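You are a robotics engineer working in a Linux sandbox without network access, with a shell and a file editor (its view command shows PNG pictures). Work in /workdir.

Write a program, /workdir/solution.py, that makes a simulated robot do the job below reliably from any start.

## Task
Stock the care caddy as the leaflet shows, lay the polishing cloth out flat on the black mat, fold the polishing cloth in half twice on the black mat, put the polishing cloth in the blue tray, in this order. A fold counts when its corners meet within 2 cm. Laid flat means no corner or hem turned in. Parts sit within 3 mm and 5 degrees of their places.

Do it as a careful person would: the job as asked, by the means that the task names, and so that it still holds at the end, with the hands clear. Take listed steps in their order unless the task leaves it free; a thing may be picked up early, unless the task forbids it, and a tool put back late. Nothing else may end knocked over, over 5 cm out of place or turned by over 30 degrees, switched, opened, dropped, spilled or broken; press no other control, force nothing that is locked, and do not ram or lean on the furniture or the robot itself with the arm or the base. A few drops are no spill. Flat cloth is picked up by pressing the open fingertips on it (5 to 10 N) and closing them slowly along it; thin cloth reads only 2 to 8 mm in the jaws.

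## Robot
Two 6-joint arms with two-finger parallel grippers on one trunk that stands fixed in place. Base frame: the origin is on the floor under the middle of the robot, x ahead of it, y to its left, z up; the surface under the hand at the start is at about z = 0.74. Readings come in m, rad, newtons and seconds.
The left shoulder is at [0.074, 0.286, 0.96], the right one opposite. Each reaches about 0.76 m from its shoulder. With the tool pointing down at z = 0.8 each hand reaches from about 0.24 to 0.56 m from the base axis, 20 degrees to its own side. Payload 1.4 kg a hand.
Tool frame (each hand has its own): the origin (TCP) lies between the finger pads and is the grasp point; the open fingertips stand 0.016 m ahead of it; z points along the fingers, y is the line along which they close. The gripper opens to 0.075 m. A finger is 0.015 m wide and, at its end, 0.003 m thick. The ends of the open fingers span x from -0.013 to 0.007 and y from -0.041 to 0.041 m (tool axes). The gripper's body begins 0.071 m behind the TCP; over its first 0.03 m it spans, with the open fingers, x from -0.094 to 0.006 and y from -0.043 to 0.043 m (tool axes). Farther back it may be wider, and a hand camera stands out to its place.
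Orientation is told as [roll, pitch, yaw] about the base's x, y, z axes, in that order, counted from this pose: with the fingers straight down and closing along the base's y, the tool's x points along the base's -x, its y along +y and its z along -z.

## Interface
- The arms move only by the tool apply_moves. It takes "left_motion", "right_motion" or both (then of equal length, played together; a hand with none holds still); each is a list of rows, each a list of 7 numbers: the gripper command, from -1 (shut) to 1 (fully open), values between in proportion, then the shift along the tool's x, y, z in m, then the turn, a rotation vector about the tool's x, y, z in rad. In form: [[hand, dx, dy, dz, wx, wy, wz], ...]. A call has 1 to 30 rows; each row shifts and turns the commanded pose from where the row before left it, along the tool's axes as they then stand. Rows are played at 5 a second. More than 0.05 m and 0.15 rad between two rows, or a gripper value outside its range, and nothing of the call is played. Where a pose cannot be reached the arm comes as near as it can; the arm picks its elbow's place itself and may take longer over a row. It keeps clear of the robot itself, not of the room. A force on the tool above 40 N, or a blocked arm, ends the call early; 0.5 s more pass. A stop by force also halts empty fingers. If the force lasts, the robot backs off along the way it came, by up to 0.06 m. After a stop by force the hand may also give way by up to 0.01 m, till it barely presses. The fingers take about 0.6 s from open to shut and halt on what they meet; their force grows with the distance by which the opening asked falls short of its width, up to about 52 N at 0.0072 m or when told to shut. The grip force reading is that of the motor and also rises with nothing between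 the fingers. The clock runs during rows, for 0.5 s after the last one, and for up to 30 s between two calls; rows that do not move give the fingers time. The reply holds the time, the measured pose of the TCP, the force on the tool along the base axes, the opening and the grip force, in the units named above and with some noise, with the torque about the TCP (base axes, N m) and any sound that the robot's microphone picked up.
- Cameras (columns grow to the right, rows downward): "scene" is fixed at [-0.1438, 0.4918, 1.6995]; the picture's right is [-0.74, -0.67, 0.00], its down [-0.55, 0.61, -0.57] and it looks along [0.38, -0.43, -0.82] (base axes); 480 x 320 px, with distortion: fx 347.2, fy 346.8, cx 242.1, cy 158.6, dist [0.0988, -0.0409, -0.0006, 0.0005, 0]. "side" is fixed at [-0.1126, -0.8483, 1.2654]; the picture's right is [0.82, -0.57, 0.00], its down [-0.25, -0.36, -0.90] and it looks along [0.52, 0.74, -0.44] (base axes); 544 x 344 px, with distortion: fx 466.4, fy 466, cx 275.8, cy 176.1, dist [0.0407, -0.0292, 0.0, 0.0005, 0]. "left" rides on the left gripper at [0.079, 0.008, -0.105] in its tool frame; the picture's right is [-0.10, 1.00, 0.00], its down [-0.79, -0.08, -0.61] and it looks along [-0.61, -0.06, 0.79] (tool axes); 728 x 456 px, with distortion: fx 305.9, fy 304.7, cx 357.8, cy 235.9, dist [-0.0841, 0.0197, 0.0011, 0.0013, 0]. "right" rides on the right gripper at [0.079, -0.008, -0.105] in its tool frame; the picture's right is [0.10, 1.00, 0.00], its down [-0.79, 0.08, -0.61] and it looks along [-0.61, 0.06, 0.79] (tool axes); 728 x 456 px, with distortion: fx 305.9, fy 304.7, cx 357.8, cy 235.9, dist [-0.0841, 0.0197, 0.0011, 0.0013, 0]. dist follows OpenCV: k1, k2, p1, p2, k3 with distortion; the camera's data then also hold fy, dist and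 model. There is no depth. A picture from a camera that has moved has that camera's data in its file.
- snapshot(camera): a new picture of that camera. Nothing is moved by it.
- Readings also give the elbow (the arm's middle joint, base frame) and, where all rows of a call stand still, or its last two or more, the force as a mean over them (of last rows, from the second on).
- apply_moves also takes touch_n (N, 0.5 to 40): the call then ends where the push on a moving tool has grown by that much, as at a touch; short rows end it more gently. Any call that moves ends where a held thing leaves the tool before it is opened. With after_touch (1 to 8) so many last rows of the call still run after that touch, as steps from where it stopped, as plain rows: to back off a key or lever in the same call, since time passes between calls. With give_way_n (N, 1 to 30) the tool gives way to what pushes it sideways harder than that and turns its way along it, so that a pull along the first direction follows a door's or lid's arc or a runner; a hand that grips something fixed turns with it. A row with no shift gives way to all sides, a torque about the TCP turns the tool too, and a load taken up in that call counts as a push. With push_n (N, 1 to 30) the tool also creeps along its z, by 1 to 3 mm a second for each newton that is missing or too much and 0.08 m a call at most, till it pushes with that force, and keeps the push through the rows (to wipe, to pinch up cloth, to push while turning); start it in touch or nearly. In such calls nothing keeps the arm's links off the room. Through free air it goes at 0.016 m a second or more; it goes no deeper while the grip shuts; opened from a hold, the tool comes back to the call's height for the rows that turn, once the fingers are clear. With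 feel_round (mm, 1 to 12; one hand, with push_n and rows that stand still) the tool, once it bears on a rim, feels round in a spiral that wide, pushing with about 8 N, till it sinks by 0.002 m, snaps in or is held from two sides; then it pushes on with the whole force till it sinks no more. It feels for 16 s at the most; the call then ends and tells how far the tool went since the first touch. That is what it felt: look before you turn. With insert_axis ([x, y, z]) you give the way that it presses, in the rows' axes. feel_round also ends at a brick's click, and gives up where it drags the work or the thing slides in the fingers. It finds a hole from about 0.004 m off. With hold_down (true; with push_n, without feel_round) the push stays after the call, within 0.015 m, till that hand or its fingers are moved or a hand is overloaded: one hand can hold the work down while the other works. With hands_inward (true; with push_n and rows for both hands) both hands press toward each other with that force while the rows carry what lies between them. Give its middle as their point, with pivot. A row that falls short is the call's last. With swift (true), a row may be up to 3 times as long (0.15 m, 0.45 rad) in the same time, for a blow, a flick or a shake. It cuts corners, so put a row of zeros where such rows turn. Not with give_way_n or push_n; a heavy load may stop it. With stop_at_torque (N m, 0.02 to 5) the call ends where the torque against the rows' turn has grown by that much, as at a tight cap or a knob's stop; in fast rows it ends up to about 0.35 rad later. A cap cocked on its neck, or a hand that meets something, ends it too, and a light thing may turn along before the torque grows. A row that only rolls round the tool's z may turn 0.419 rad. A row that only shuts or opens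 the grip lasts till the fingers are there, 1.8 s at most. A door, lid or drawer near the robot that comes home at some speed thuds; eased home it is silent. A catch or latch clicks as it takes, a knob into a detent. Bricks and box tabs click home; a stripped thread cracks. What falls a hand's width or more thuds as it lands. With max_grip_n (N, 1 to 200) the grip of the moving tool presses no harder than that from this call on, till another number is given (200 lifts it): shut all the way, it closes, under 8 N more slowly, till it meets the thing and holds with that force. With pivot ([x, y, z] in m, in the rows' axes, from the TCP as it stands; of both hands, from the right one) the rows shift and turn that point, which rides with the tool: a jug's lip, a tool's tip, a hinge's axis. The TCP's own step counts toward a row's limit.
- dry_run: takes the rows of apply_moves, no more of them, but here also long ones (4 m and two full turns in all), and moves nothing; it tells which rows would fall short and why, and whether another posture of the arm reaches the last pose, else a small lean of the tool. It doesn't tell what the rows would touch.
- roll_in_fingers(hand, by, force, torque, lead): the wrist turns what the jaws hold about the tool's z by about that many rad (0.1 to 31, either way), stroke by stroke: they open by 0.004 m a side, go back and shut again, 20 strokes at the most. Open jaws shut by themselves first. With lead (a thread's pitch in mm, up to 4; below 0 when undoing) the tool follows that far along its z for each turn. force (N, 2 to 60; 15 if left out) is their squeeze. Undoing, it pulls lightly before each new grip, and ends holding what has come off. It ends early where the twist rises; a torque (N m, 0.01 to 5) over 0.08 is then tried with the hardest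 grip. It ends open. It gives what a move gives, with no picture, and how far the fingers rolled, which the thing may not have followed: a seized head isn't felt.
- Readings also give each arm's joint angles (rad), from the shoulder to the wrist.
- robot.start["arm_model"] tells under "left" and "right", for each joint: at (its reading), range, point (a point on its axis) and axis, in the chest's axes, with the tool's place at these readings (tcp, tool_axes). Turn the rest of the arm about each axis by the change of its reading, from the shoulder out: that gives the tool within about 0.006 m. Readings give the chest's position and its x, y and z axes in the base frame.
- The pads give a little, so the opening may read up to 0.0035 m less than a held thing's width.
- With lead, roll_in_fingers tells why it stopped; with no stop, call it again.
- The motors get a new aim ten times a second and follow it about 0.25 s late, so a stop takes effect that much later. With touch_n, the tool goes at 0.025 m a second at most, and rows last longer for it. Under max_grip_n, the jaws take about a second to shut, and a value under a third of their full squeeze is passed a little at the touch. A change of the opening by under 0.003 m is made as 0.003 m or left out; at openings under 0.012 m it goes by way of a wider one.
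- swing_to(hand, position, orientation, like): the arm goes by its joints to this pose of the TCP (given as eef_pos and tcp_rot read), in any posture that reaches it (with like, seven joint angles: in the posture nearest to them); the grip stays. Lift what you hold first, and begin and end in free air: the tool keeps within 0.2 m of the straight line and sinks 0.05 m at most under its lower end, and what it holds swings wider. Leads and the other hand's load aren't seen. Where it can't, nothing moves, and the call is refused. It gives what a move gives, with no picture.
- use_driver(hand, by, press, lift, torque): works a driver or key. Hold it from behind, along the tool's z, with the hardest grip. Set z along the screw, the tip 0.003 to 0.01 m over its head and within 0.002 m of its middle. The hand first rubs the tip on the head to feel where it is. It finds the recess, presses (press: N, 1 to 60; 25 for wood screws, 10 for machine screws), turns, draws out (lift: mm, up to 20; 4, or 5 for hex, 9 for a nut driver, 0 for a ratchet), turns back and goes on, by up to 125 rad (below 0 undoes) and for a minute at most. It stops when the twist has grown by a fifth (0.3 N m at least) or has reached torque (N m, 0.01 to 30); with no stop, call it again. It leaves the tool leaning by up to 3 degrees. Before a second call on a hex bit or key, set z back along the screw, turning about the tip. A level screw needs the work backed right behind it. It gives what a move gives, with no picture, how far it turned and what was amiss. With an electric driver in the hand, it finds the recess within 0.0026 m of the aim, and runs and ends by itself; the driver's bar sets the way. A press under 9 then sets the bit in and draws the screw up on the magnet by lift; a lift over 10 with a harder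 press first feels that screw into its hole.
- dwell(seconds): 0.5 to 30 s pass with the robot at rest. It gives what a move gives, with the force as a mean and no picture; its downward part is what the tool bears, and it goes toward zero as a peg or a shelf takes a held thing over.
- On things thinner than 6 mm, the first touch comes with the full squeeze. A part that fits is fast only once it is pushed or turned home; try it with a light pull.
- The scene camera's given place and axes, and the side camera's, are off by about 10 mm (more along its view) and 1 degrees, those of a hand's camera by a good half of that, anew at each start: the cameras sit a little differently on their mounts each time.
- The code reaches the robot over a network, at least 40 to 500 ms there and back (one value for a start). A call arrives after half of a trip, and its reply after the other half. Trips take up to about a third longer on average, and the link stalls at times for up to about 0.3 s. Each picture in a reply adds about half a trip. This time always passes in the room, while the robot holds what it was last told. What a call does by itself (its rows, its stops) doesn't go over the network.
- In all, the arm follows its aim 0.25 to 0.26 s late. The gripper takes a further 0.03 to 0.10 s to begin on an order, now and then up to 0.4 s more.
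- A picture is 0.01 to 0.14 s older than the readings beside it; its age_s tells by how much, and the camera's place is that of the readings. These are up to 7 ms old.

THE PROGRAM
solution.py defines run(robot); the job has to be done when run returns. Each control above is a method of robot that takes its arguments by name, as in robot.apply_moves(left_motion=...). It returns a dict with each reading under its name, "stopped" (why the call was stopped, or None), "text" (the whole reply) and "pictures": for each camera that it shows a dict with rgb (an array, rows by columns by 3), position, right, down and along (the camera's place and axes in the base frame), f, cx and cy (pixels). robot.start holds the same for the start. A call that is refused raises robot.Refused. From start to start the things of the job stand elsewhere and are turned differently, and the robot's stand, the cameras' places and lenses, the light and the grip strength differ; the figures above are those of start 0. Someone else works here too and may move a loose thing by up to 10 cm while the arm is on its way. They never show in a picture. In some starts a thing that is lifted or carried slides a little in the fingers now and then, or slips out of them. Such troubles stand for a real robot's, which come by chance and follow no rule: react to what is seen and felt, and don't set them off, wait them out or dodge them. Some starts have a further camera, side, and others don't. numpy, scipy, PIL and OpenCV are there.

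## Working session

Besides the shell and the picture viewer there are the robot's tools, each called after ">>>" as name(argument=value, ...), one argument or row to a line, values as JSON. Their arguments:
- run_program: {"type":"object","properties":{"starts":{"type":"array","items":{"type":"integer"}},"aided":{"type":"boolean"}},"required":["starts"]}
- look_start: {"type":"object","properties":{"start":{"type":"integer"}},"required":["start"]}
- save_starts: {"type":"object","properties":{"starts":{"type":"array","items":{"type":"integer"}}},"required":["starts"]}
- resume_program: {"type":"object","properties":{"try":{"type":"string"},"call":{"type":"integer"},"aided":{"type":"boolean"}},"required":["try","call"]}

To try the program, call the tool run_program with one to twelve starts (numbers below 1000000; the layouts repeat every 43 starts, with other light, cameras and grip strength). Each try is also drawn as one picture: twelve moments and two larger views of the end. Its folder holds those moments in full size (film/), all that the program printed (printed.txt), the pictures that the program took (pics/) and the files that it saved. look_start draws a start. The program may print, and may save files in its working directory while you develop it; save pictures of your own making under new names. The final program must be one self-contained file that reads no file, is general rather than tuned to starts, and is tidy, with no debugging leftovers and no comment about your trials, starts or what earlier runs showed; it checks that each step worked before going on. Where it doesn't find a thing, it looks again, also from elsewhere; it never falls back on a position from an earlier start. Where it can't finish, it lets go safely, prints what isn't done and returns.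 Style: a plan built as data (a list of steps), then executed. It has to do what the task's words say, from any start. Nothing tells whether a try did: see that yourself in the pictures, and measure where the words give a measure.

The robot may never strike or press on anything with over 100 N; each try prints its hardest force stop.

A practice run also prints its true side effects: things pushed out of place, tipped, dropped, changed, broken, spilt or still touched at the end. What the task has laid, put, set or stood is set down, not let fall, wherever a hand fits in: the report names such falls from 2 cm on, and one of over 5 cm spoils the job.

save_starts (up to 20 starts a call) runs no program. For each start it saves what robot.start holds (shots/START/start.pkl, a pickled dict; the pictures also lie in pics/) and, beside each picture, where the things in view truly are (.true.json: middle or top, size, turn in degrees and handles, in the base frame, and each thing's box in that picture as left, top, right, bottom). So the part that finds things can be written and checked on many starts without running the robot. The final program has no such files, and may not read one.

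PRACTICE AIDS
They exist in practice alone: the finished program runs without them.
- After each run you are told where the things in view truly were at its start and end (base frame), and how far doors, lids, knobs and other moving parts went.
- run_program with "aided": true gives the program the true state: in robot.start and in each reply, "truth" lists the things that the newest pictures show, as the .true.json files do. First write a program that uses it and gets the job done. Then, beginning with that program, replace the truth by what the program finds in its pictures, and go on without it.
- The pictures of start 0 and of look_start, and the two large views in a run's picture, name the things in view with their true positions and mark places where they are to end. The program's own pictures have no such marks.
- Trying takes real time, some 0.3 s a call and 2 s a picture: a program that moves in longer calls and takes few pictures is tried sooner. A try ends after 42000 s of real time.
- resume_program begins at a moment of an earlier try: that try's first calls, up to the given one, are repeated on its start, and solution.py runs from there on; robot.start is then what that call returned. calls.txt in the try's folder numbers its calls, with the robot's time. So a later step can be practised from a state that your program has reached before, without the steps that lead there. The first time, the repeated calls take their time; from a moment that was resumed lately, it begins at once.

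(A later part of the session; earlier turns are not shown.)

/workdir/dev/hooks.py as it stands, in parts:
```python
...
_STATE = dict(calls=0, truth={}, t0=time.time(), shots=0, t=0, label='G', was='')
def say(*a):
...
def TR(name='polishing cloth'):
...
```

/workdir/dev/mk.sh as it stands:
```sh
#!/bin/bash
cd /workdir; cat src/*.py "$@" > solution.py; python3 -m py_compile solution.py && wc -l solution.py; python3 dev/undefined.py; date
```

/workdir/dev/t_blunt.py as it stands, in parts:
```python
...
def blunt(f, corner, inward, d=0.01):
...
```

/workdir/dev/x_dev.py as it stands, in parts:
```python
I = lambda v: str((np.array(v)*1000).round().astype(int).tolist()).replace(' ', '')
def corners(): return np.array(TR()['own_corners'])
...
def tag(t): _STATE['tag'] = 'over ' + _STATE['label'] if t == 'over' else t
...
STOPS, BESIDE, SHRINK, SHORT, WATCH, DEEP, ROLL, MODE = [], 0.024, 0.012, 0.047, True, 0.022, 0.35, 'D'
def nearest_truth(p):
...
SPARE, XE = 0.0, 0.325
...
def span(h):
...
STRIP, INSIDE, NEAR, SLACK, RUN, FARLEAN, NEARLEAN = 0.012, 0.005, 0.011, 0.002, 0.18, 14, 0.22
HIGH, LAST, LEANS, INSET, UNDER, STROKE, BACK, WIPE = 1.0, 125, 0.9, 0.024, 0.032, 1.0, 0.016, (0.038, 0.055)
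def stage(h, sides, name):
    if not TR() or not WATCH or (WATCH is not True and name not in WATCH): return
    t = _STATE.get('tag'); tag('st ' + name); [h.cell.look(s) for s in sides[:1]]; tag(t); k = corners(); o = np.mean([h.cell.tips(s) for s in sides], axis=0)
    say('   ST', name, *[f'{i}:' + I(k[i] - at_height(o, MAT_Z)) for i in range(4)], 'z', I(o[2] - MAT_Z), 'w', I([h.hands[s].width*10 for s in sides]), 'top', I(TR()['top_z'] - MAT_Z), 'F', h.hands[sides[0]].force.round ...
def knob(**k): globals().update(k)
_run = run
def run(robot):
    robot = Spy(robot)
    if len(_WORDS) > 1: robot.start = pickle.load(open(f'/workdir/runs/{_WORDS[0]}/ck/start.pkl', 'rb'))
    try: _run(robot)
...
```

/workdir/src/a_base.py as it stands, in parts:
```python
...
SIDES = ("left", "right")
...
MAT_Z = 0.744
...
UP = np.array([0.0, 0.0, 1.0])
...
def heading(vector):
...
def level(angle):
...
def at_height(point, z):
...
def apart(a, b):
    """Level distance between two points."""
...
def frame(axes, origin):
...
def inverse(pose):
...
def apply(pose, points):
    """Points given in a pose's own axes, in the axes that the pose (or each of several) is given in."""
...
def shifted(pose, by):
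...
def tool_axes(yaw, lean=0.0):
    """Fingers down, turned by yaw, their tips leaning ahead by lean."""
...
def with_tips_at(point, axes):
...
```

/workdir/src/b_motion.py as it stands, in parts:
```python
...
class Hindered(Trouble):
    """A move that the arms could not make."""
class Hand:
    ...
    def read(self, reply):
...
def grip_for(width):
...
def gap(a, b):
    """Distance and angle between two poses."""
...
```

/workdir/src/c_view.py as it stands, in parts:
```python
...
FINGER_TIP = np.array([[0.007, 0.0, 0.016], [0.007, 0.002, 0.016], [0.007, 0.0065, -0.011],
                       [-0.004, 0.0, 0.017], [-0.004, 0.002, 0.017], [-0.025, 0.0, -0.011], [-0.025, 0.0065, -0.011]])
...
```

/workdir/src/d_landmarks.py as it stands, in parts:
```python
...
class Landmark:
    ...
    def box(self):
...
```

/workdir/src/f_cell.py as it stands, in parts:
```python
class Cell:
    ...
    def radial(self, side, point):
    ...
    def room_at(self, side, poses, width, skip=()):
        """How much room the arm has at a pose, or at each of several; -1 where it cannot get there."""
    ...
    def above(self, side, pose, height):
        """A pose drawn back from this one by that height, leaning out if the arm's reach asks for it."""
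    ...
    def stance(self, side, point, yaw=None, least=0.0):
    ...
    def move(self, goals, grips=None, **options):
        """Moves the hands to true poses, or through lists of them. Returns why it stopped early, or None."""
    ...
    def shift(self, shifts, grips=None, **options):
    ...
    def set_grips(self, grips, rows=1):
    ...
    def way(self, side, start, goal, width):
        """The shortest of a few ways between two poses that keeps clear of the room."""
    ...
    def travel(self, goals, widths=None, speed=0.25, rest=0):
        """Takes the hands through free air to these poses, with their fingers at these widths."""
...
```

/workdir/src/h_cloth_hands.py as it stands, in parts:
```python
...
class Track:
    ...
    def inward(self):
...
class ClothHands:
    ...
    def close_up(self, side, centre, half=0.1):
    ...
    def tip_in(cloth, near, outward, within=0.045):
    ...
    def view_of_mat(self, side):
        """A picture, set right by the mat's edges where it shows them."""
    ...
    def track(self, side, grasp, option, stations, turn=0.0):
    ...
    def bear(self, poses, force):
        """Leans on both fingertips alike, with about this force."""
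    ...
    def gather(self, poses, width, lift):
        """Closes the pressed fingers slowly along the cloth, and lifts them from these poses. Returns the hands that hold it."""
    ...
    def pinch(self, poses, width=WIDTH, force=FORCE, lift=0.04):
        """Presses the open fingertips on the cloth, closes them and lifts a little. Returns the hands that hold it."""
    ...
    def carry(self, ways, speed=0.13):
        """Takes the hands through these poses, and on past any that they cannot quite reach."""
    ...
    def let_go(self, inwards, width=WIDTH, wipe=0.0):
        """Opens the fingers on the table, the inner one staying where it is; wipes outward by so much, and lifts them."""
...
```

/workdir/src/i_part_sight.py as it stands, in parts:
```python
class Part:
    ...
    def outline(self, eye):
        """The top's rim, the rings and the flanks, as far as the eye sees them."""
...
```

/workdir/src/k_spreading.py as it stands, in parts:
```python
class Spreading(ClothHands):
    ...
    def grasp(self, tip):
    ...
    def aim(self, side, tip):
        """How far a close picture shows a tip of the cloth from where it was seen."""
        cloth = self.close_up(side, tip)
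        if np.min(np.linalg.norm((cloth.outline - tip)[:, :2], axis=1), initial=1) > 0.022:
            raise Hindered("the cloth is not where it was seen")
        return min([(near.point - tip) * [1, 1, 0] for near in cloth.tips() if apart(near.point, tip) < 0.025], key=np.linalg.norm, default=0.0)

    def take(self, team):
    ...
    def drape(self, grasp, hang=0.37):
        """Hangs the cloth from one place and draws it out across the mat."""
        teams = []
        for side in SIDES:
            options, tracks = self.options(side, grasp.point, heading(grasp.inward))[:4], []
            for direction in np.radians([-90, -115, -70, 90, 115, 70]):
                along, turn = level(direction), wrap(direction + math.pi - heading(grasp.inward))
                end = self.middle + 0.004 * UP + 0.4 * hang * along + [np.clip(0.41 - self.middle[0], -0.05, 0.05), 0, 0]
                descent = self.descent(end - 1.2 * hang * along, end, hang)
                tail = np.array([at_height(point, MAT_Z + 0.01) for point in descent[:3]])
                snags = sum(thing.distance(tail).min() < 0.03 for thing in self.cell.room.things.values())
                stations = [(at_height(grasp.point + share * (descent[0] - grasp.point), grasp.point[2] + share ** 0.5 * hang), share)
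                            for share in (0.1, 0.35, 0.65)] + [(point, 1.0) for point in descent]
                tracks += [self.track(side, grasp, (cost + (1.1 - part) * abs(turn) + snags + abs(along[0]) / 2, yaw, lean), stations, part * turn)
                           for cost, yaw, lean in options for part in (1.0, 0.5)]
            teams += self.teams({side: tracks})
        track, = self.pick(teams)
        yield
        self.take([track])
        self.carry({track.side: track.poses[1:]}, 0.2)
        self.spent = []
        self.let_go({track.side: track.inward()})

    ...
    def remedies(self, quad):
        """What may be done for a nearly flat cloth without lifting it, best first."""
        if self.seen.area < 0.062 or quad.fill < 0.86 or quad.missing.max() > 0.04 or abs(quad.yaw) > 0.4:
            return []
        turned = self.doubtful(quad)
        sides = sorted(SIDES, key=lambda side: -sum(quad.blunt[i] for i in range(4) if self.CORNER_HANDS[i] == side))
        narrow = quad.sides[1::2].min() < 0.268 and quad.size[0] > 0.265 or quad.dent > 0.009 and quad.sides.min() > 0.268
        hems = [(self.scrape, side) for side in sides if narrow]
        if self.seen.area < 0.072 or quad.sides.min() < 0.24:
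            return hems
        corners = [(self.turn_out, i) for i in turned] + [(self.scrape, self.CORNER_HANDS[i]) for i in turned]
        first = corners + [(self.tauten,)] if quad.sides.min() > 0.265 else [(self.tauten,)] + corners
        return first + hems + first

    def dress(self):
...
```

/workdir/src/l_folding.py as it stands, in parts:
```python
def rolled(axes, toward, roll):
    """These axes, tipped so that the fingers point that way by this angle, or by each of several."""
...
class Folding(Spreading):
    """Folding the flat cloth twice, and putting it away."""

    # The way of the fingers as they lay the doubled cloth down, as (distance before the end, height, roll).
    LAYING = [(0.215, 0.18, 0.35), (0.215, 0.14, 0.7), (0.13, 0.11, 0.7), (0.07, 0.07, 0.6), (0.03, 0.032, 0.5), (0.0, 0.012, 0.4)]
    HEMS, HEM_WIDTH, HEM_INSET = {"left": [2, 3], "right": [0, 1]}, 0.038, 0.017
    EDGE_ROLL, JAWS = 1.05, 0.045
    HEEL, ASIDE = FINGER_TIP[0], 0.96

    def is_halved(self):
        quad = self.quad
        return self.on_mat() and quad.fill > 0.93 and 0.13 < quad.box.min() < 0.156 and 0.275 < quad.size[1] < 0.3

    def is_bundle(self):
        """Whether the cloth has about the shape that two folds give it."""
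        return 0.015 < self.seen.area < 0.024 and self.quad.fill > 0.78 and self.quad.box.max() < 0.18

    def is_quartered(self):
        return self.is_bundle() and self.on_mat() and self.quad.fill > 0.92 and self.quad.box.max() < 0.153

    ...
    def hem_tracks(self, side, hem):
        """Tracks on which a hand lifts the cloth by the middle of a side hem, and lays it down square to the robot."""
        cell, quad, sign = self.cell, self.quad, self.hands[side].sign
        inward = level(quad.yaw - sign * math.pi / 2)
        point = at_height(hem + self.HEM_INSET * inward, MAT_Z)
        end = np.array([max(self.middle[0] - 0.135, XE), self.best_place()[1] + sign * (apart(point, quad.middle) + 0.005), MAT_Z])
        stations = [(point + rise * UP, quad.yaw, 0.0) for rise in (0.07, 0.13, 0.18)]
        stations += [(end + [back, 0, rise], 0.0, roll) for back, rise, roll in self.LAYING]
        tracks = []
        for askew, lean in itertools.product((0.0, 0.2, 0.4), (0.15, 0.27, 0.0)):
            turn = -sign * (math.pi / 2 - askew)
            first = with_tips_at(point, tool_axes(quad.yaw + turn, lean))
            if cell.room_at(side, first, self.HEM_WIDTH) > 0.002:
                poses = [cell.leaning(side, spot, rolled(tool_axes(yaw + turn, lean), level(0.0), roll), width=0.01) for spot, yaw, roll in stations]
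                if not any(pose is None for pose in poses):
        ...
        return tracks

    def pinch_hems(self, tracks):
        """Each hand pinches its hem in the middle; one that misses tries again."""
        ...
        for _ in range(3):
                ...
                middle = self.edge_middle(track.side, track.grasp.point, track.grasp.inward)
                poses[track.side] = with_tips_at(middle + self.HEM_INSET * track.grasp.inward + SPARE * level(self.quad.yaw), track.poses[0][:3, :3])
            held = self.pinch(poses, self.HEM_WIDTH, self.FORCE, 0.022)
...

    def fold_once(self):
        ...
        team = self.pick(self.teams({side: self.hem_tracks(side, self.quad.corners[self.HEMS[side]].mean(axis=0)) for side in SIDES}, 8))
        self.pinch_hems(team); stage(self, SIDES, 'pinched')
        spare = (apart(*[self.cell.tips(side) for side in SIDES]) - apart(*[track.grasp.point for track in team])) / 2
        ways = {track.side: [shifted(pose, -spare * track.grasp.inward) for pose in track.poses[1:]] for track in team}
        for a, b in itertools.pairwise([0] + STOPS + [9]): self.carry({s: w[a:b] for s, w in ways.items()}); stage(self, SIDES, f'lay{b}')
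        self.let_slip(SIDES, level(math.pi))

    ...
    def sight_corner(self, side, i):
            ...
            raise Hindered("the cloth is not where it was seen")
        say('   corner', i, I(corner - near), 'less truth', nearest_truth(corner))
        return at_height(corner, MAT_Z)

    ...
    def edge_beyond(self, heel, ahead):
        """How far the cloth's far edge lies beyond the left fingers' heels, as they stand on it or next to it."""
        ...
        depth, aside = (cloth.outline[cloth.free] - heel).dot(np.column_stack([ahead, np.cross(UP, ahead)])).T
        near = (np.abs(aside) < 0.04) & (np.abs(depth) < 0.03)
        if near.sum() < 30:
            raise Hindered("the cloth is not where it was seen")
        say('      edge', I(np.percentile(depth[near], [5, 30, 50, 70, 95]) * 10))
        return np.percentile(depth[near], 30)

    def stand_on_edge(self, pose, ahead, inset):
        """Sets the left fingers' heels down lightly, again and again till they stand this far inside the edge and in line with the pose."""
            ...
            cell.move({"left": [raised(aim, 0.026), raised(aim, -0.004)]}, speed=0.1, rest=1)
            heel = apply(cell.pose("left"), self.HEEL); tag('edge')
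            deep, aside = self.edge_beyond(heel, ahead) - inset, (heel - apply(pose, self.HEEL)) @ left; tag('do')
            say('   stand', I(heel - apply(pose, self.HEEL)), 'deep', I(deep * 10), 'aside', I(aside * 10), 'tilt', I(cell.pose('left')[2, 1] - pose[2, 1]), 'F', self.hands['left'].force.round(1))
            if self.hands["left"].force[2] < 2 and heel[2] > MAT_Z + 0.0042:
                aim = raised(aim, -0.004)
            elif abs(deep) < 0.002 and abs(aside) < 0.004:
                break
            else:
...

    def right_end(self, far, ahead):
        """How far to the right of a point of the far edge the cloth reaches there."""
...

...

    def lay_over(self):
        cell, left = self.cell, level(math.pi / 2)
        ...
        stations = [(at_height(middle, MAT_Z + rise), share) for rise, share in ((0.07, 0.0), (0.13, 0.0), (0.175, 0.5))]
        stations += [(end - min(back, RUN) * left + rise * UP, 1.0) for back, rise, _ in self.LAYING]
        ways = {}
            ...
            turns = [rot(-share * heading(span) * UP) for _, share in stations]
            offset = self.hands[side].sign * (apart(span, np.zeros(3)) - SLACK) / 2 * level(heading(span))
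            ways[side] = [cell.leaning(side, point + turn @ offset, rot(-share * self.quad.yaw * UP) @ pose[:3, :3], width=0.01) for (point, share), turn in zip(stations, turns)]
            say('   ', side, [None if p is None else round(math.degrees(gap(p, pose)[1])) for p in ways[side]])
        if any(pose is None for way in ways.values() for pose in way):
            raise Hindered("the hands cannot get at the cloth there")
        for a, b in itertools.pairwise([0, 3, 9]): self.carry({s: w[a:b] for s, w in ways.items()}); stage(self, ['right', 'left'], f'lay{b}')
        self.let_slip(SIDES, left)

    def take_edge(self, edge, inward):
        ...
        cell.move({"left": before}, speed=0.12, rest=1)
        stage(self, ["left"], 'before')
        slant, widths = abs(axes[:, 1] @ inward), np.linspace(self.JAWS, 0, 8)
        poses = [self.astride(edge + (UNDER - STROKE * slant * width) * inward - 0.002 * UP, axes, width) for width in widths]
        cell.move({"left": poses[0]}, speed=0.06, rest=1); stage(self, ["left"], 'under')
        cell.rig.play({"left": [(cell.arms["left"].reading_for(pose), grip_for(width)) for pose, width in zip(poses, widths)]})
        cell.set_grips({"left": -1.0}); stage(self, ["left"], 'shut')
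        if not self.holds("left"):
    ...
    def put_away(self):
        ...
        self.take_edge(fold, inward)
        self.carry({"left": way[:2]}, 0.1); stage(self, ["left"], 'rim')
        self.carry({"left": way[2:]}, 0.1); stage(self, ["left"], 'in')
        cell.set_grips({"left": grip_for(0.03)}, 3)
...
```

View /workdir/view/a.png

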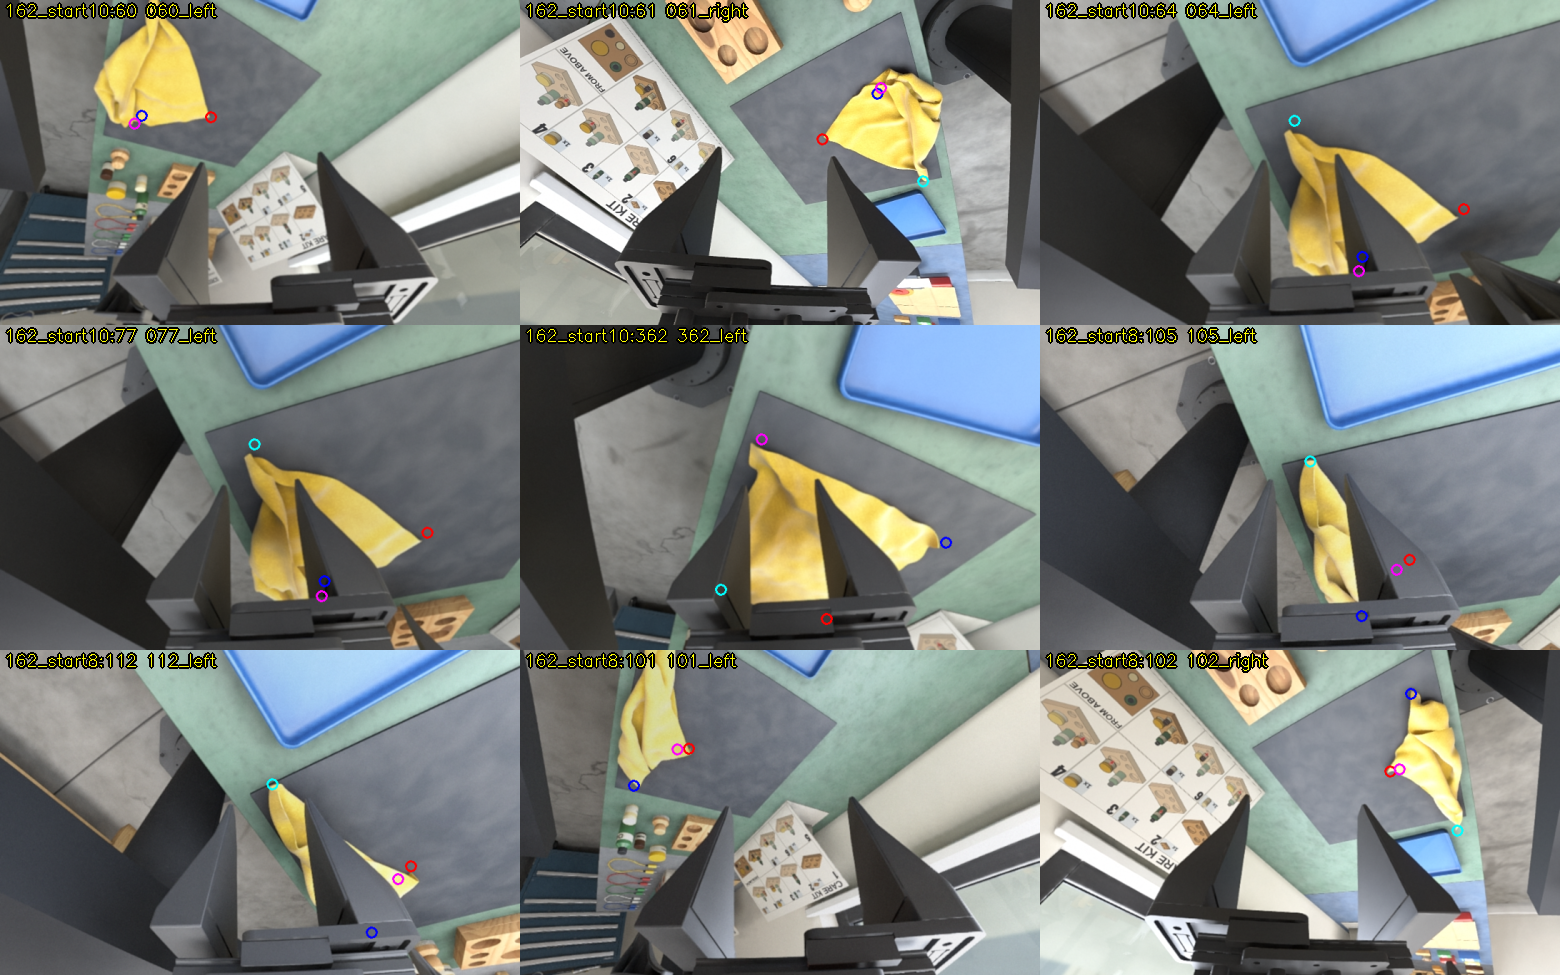

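```bash
cd /workdir && cp -r src bak_src_162 && python3 - <<'E'
import re
def sub(f,a,b,n=1):
    s=open(f).read(); assert s.count(a)>=1,(f,a); open(f,'w').write(s.replace(a,b) if n==0 else s.replace(a,b,n))
K='src/k_spreading.py'
sub(K,'''        if np.min(np.linalg.norm((cloth.outline - tip)[:, :2], axis=1), initial=1) > 0.022:
            raise Hindered("the cloth is not where it was seen")
        return min([(near.point - tip) * [1, 1, 0] for near in cloth.tips() if apart(near.point, tip) < 0.025], key=np.linalg.norm, default=0.0)
''','''        off = min((cloth.outline - tip) * [1, 1, 0], key=np.linalg.norm, default=UP)
        if np.linalg.norm(off) > 0.04:
            raise Hindered("the cloth is not where it was seen")
        offs = [(near.point - tip) * [1, 1, 0] for near in cloth.tips() if apart(near.point, tip + off) < 0.025]
        return min(offs, key=np.linalg.norm, default=off * (np.linalg.norm(off) > 0.012))
''')
sub(K,'''        self.spent = []
        self.let_go({track.side: track.inward()})''','''        self.spent, self.areas = [], []
        self.let_go({track.side: track.inward()})''')
sub(K,'''        return first + hems + first
''','''        return first + hems + first + [(self.turn_out, i) for i in turned if quad.blunt[i] < 0.01] * 2
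''')
L='src/l_folding.py'
s=open(L).read()
a=s.index('    def right_end(self'); b=s.index('    def lay_over(self')
s=s[:a]+'''    def pinch_far_hems(self, far, near, ahead):
        """The left hand pinches both layers' hems with the heels of its leaning fingers, and rolls out of the other's way."""
        cell, yaw, left = self.cell, heading(ahead), np.cross(UP, ahead)
        poses = [frame(axes, far - axes @ self.HEEL) for axes in tool_axes(yaw, np.radians(np.arange(14, 43, 4)))]
        beyond = 0.02 * (level(cell.radial("left", far)) + UP)
        pose = next((pose for pose in poses if cell.room_at("left", shifted(pose, beyond), 0.04) > 0.002), None)
        if pose is None:
            raise Hindered("the hands cannot get at the cloth there")
        cell.travel({"left": cell.above("left", shifted(pose, -0.02 * ahead), 0.09), "right": cell.stance("right", near + [0.03, -0.18, 0.16], yaw)},
                    {"left": self.HEM_WIDTH, "right": self.WIDTH}, rest=1)
        tag('st hover')
        view = self.view_of_mat("left")
        tag('do')
        pose = shifted(pose @ view.mount @ inverse(view.pose) @ view.tool, -(self.FAR_INSET + 0.002) * ahead)
        say('   lean', round(math.degrees(math.acos(-pose[2, 2]))))
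        for _ in range(3):
            self.stand_on_edge(pose, ahead, self.FAR_INSET)
            self.bear({"left": pose}, self.FAR_FORCE)
            pressed(self, pose, ahead)
            if self.gather({"left": frame(pose[:3, :3], cell.pose("left")[:3, 3])}, self.HEM_WIDTH, 0.016):
                stage(self, ["left"], 'far')
                tips = at_height(cell.tips("left"), MAT_Z + 0.018)
                return cell.move({"left": with_tips_at(tips, rolled(tool_axes(yaw, 0.12), -left, self.ASIDE))}, speed=0.1, rest=1)
            cell.set_grips({"left": grip_for(self.HEM_WIDTH)}, 3)
            cell.shift({"left": 0.025 * UP}, speed=0.1)
            stage(self, ["left"], 'again')
        raise Hindered("the cloth did not come up in the fingers")

    def pinch_fold(self, near, ahead):
        """The right hand pinches the fold by its middle, and leaves a little more to the half that will lie below."""
        cell, left, axes = self.cell, np.cross(UP, ahead), tool_axes(heading(ahead), 0.22)
        for _ in range(3):
            cell.move({"right": with_tips_at(near + 0.065 * UP, axes)}, {"right": grip_for(self.WIDTH)}, rest=1)
            tag('st near')
            cloth = self.close_up("right", near + 0.06 * ahead, 0.2)
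            tag('do')
            ends = [self.tip_in(cloth, near + 0.03 * ahead + sign * 0.135 * left, sign * left - ahead, 0.07) for sign in (-1, 1)]
            middle = np.mean(ends, axis=0)
            depth, aside = (cloth.outline[cloth.free] - middle).dot(np.column_stack([ahead, left])).T
            edge = np.min(depth[np.abs(aside) < 0.04], initial=0.0)
            edge = np.median(depth[(np.abs(np.abs(aside) - 0.025) < 0.012) & (depth < edge + 0.03)])
            say('   near', I(middle - near), 'edge', I(edge), 'ends', I(apart(*ends)), I(ends[1] - ends[0]), 'hand', I(cell.tips('left') - middle))
            point = at_height(middle + (edge + self.FOLD_INSET) * ahead - self.BELOW * left, MAT_Z)
            if self.pinch({"right": with_tips_at(point, axes)}, self.WIDTH, self.FORCE, 0.018):
                return
        raise Hindered("the cloth did not come up in the fingers")

    def fold_again(self):
        """Both hands lift the halved cloth by the middles of its long edges, and lay it down with the new fold toward the tray."""
        ahead = level(self.quad.yaw)
        far, near = [at_height(self.quad.corners[ends].mean(axis=0), MAT_Z) for ends in ([1, 2], [0, 3])]
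        self.pinch_far_hems(far, near, ahead)
        self.pinch_fold(near, ahead)
        stage(self, ['right'], 'pinched')
        self.lay_over()

'''+s[b:]
open(L,'w').write(s)
sub(L,'''    EDGE_ROLL, JAWS = 1.05, 0.045
    HEEL, ASIDE = FINGER_TIP[0], 0.96
''','''    HEEL, ASIDE = FINGER_TIP[0], 0.96
    FAR_INSET, FAR_FORCE, FOLD_INSET, BELOW = 0.018, 10.0, 0.011, 0.004
    EDGE_ROLL, JAWS = 1.05, 0.045
''')
sub(L,"quad.fill > 0.93 and 0.13 < quad.box.min()","quad.fill > 0.94 and quad.dent < 0.008 and 0.13 < quad.box.min()")
sub(L,"self.quad.fill > 0.92 and self.quad.box.max() < 0.153","self.quad.fill > 0.925 and self.quad.dent < 0.009 and self.quad.box.max() < 0.159")
sub(L,"max(self.middle[0] - 0.135, XE)","max(self.middle[0] - 0.135, 0.325)")
sub(L," + SPARE * level(self.quad.yaw), track",", track")
sub(L,"        self.pinch_hems(team); stage(self, SIDES, 'pinched')\n","        self.pinch_hems(team)\n")
sub(L,'''        ways = {track.side: [shifted(pose, -spare * track.grasp.inward) for pose in track.poses[1:]] for track in team}
        for a, b in itertools.pairwise([0] + STOPS + [9]): self.carry({s: w[a:b] for s, w in ways.items()}); stage(self, SIDES, f'lay{b}')
''','''        stage(self, SIDES, 'pinched')
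        self.carry({track.side: [shifted(pose, -spare * track.grasp.inward) for pose in track.poses[1:]] for track in team})
        stage(self, SIDES, 'lay9')
''')
sub(L,"(np.abs(aside) < 0.04) & (np.abs(depth) < 0.03)","(np.abs(aside) < 0.04) & (np.abs(depth - 0.01) < 0.035)")
sub(L,"        say('      edge', I(np.percentile(depth[near], [5, 30, 50, 70, 95]) * 10))\n","")
sub(L,'''            heel = apply(cell.pose("left"), self.HEEL); tag('edge')
            deep, aside = self.edge_beyond(heel, ahead) - inset, (heel - apply(pose, self.HEEL)) @ left; tag('do')
''','''            heel = apply(cell.pose("left"), self.HEEL)
            tag('edge')
            deep, aside = self.edge_beyond(heel, ahead) - inset, (heel - apply(pose, self.HEEL)) @ left
            tag('do')
''')
sub(L,"elif abs(deep) < 0.002 and abs(aside) < 0.004:","elif abs(deep) < 0.004 and abs(aside) < 0.003:")
sub(L,"min(back, RUN)","min(back, 0.2)")
sub(L,"np.zeros(3)) - SLACK)","np.zeros(3)) - 0.002)")
sub(L,"            say('   ', side, [None if p is None else round(math.degrees(gap(p, pose)[1])) for p in ways[side]])\n","")
sub(L,'''        for a, b in itertools.pairwise([0, 3, 9]): self.carry({s: w[a:b] for s, w in ways.items()}); stage(self, ['right', 'left'], f'lay{b}')
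''','''        self.carry({side: way[:3] for side, way in ways.items()})
        stage(self, ['right', 'left'], 'lay3')
        self.carry({side: way[3:] for side, way in ways.items()})
        stage(self, ['right', 'left'], 'lay9')
''')
sub(L,"(UNDER - STROKE * slant * width)","(0.032 - slant * width)")
sub(L,'''        stage(self, ["left"], 'before')\n''','')
sub(L,'''; stage(self, ["left"], 'under')''','')
sub(L,'''; stage(self, ["left"], 'shut')''','')
sub(L,'''; stage(self, ["left"], 'rim')''','')
sub(L,'''; stage(self, ["left"], 'in')''','')
sub(L,"        say('   corner', i, I(corner - near), 'less truth', nearest_truth(corner))\n","")
X='dev/x_dev.py'
s=open(X).read()
s=s.replace("def knob(**k): globals().update(k)",'''def knob(**k):
    for n, v in k.items(): setattr(Folding, n, v) if hasattr(Folding, n) else globals().update({n: v})
def pressed(h, pose, ahead):
    c = h.cell; _STATE['span'] = span(h)
    if TR() and WATCH: tag('st pressed'); say('   inside', I(10 * h.edge_beyond(apply(c.pose('left'), h.HEEL), ahead)), 'F', h.hands['left'].force.round(1), 'tilt', I(c.pose('left')[2, 1] - pose[2, 1])); tag('do'); _STATE['span'] = span(h)''')
s=s.replace("'F', h.hands[sides[0]].force.round(0))","'F', h.hands[sides[0]].force.round(0), *(['true', I(_STATE['span'] - span(h))] if name in ('far', 'again') else []))")
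open(X,'w').write(s)
E
grep -n "say(\|tag(\|stage(\|TR(\|checkpoint\|label(\|short_trace\|begin(\|after(\|first_step" src/[a-k]*.py src/m*.py | cut -c1-220; echo "163 153_start5 146 look('F');h.fold_again();look('G')" >> dev/resume.txt; dev/mk.sh dev/hooks.py dev/x_dev.py
```

```text
src/j_stocking.py:79:        say('  tumbled', part.name, [round(f[0], 2) for f in found], pose is not None and (apply(pose, part.height / 2 * UP), pose[:3, 2]), TR(part.name))
src/j_stocking.py:270:        say('  held', round(share, 2), len(found), held is not None and np.degrees(held[:2, 2]))
src/j_stocking.py:311:            say('    aside', self.foot_off(part, fix) * 1000)
src/j_stocking.py:323:                say('    at', station, self.foot_off(part, fix) * 1000, self.hand.force)
src/j_stocking.py:344:            tag('seated'); fix = self.measure(part); tag('seat')
src/j_stocking.py:345:            say('  down', fix is not None and self.foot_off(part, fix) * 1000)
src/j_stocking.py:384:        say('  seated?', off * 1000, np.degrees(pose[:2, 2]), round(share, 2), 'odd', round(odd, 1))
src/j_stocking.py:390:        tag('search')
src/j_stocking.py:393:        tag('fetch'); got = self.fetch(part, spent); way = self.way
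src/j_stocking.py:394:        say('  fetch', part.name, got, str([np.round([*tips_of(p), math.degrees(heading(-p[:3, 0])), -math.degrees(math.asin(p[2, 0]))], 3).tolist() for p in (way.grip, way.end)]).replace(' ', ''), 
src/j_stocking.py:397:        tag('seat')
src/j_stocking.py:402:            self.let_go(way.opening); say('RIGHTED', carried)
src/j_stocking.py:406:            spent += [way.grip, way.grip]; say('PUT BACK')
src/j_stocking.py:409:        tag('check' if done else 'lost')
src/j_stocking.py:410:        ok = self.seated(part, cell.look(side)) or done and self.seated(part, cell.look_at(side, cell.caddy.place, 0.08, 0.15)); t = TR(part.name); say('  RESULT', part.name, done, ok, ((np.array(t[
src/k_spreading.py:196:        say('   blunt', round(1000 * cloth.bluntness(tip, inward), 1))
src/k_spreading.py:250:                say('  act', remedy[0].__name__, remedy[1:])
src/k_spreading.py:265:                say('  no plan', action.__name__, round(promise, 2)); continue
src/k_spreading.py:266:            say('  act', action.__name__, round(promise, 2), [label(g) for g in grasps])
src/m_plan.py:46:        begin(step)
src/m_plan.py:50:            print(f"{step.name}: {mishap}"); say('MISHAP', mishap, short_trace() if not isinstance(mishap, Trouble) else '')
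src/m_plan.py:52:        tag('over'); step.look(); after(step)
src/m_plan.py:59:    index, fresh_starts = first_step(plan), 4
src/m_plan.py:66:                index, fresh_starts = plan.index(step.fall_back), fresh_starts - 1; say('FALL BACK')
src/m_plan.py:70:        print(f"Stopped, since {mishap}. Not done: " + "; ".join(step.name for step in plan[index:-1])); say('STOPPED', mishap, short_trace())
2953 solution.py
undefined: []
unknown self attrs: ['__dict__', 'mem']
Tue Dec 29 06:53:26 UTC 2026
```

>>> resume_program(
  try="153_start5",
  call=146,
  aided=true,
)

```text
start 5: the program ran to its end; ended at 342 s after 36 calls; force stops 0; side effects: none; picture: runs/163_start5/film.png
truly, at the start (base frame, m): floor oil bottle middle [0.219, -0.456, 0.79], turned -174.0 degrees; beeswax jar middle [0.288, -0.432, 0.76], turned 9.0 degrees; felt buffer middle [0.3, -0.551, 0.764], turned -9.0 degrees; light stain pot middle [0.24, -0.352, 0.763], turned -49.0 degrees; dark stain pot middle [0.279, -0.297, 0.763], turned -172.0 degrees; polishing cloth middle [0.47, 0.301, 0.76], its own corners [[0.431, 0.285, 0.741], [0.487, 0.192, 0.741], [0.421, 0.252, 0.747], [0.538, 0.385, 0.743]], 22% lying open; black mat top [0.353, -0.07, 0.744], turned -90.0 degrees; tray top [0.283, 0.285, 0.744], turned -92.0 degrees; care caddy middle [0.423, -0.395, 0.753], turned -90.0 degrees; blue tray middle [0.283, 0.285, 0.75], turned -92.0 degrees; leaflet middle [0.679, -0.193, 0.873], turned -100.0 degrees
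truly, at the end (base frame, m): floor oil bottle middle [0.219, -0.456, 0.79], turned -174.0 degrees; beeswax jar middle [0.288, -0.432, 0.76], turned 9.0 degrees; felt buffer middle [0.3, -0.551, 0.764], turned -9.0 degrees; light stain pot middle [0.24, -0.352, 0.763], turned -49.0 degrees; dark stain pot middle [0.279, -0.297, 0.763], turned -172.0 degrees; polishing cloth middle [0.384, 0.039, 0.749], its own corners [[0.43, -0.046, 0.753], [0.44, -0.045, 0.745], [0.431, -0.037, 0.745], [0.43, -0.04, 0.755]], 27% lying open; black mat top [0.353, -0.07, 0.744], turned -90.0 degrees; tray top [0.283, 0.285, 0.744], turned -92.0 degrees; blue tray middle [0.283, 0.285, 0.75], turned -92.0 degrees; care caddy middle [0.423, -0.395, 0.753], turned -90.0 degrees
```

```bash
cd /workdir && cut -c1-260 runs/163_start5/log.txt
```

```text
[149 t273.7 r11] STATE Fr open 0.52 area 0.0424 sides [146,290,143,290] fill 0.986 dent 1 yaw -0 box [147,292] mat 1 MEET {21:9,30:2} z [7,1,3,9] xy [[53,-148],[63,137],[54,137],[52,-149]]
[151 t278.6 r19]    lean 22
[153 t281.8 r33]    stand [0,-1,4] deep 17 aside -7 tilt -1 F [-0.6  0.3  4.6]
[156 t285.3 r67]    inside 194 F [-2.   0.9  6.7] tilt -1
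[159 t290.2 r118]    ST far 0:[13,-128,6] 1:[28,115,1] 2:[20,117,3] 3:[13,-126,8] z 19 w [41] top 29 F [-0.  0. -0.] true [44,44]
[162 t296.5 r166]    near [28,1,3] edge -18 ends 290 [0,290,0] hand [102,-4,13]
[172 t311.7 r315]    ST pinched 0:[104,-131,5] 1:[113,118,1] 2:[106,119,2] 3:[105,-127,7] z 18 w [22] top 34 F [ 1.  1. -0.]
[174 t315.0 r350]    ST lay3 0:[36,-20,38] 1:[52,3,37] 2:[41,4,38] 3:[36,-25,47] z 172 w [22,36] top 188 F [-0.  0. -1.]
[176 t319.9 r395]    ST lay9 0:[49,-136,8] 1:[56,-131,1] 2:[45,-125,1] 3:[45,-133,10] z 15 w [22,36] top 34 F [-2. -2.  0.]
[182 t339.7 r491] STATE Gr open 0.27 area 0.0215 sides [152,153,138,144] fill 0.937 dent 3 yaw -12 box [151,152] mat 0 at [[-3,-4,9],[7,-3,1],[-2,5,1],[-3,2,11]] MAX 15 xy 12
[182 t339.7 r491] END
```

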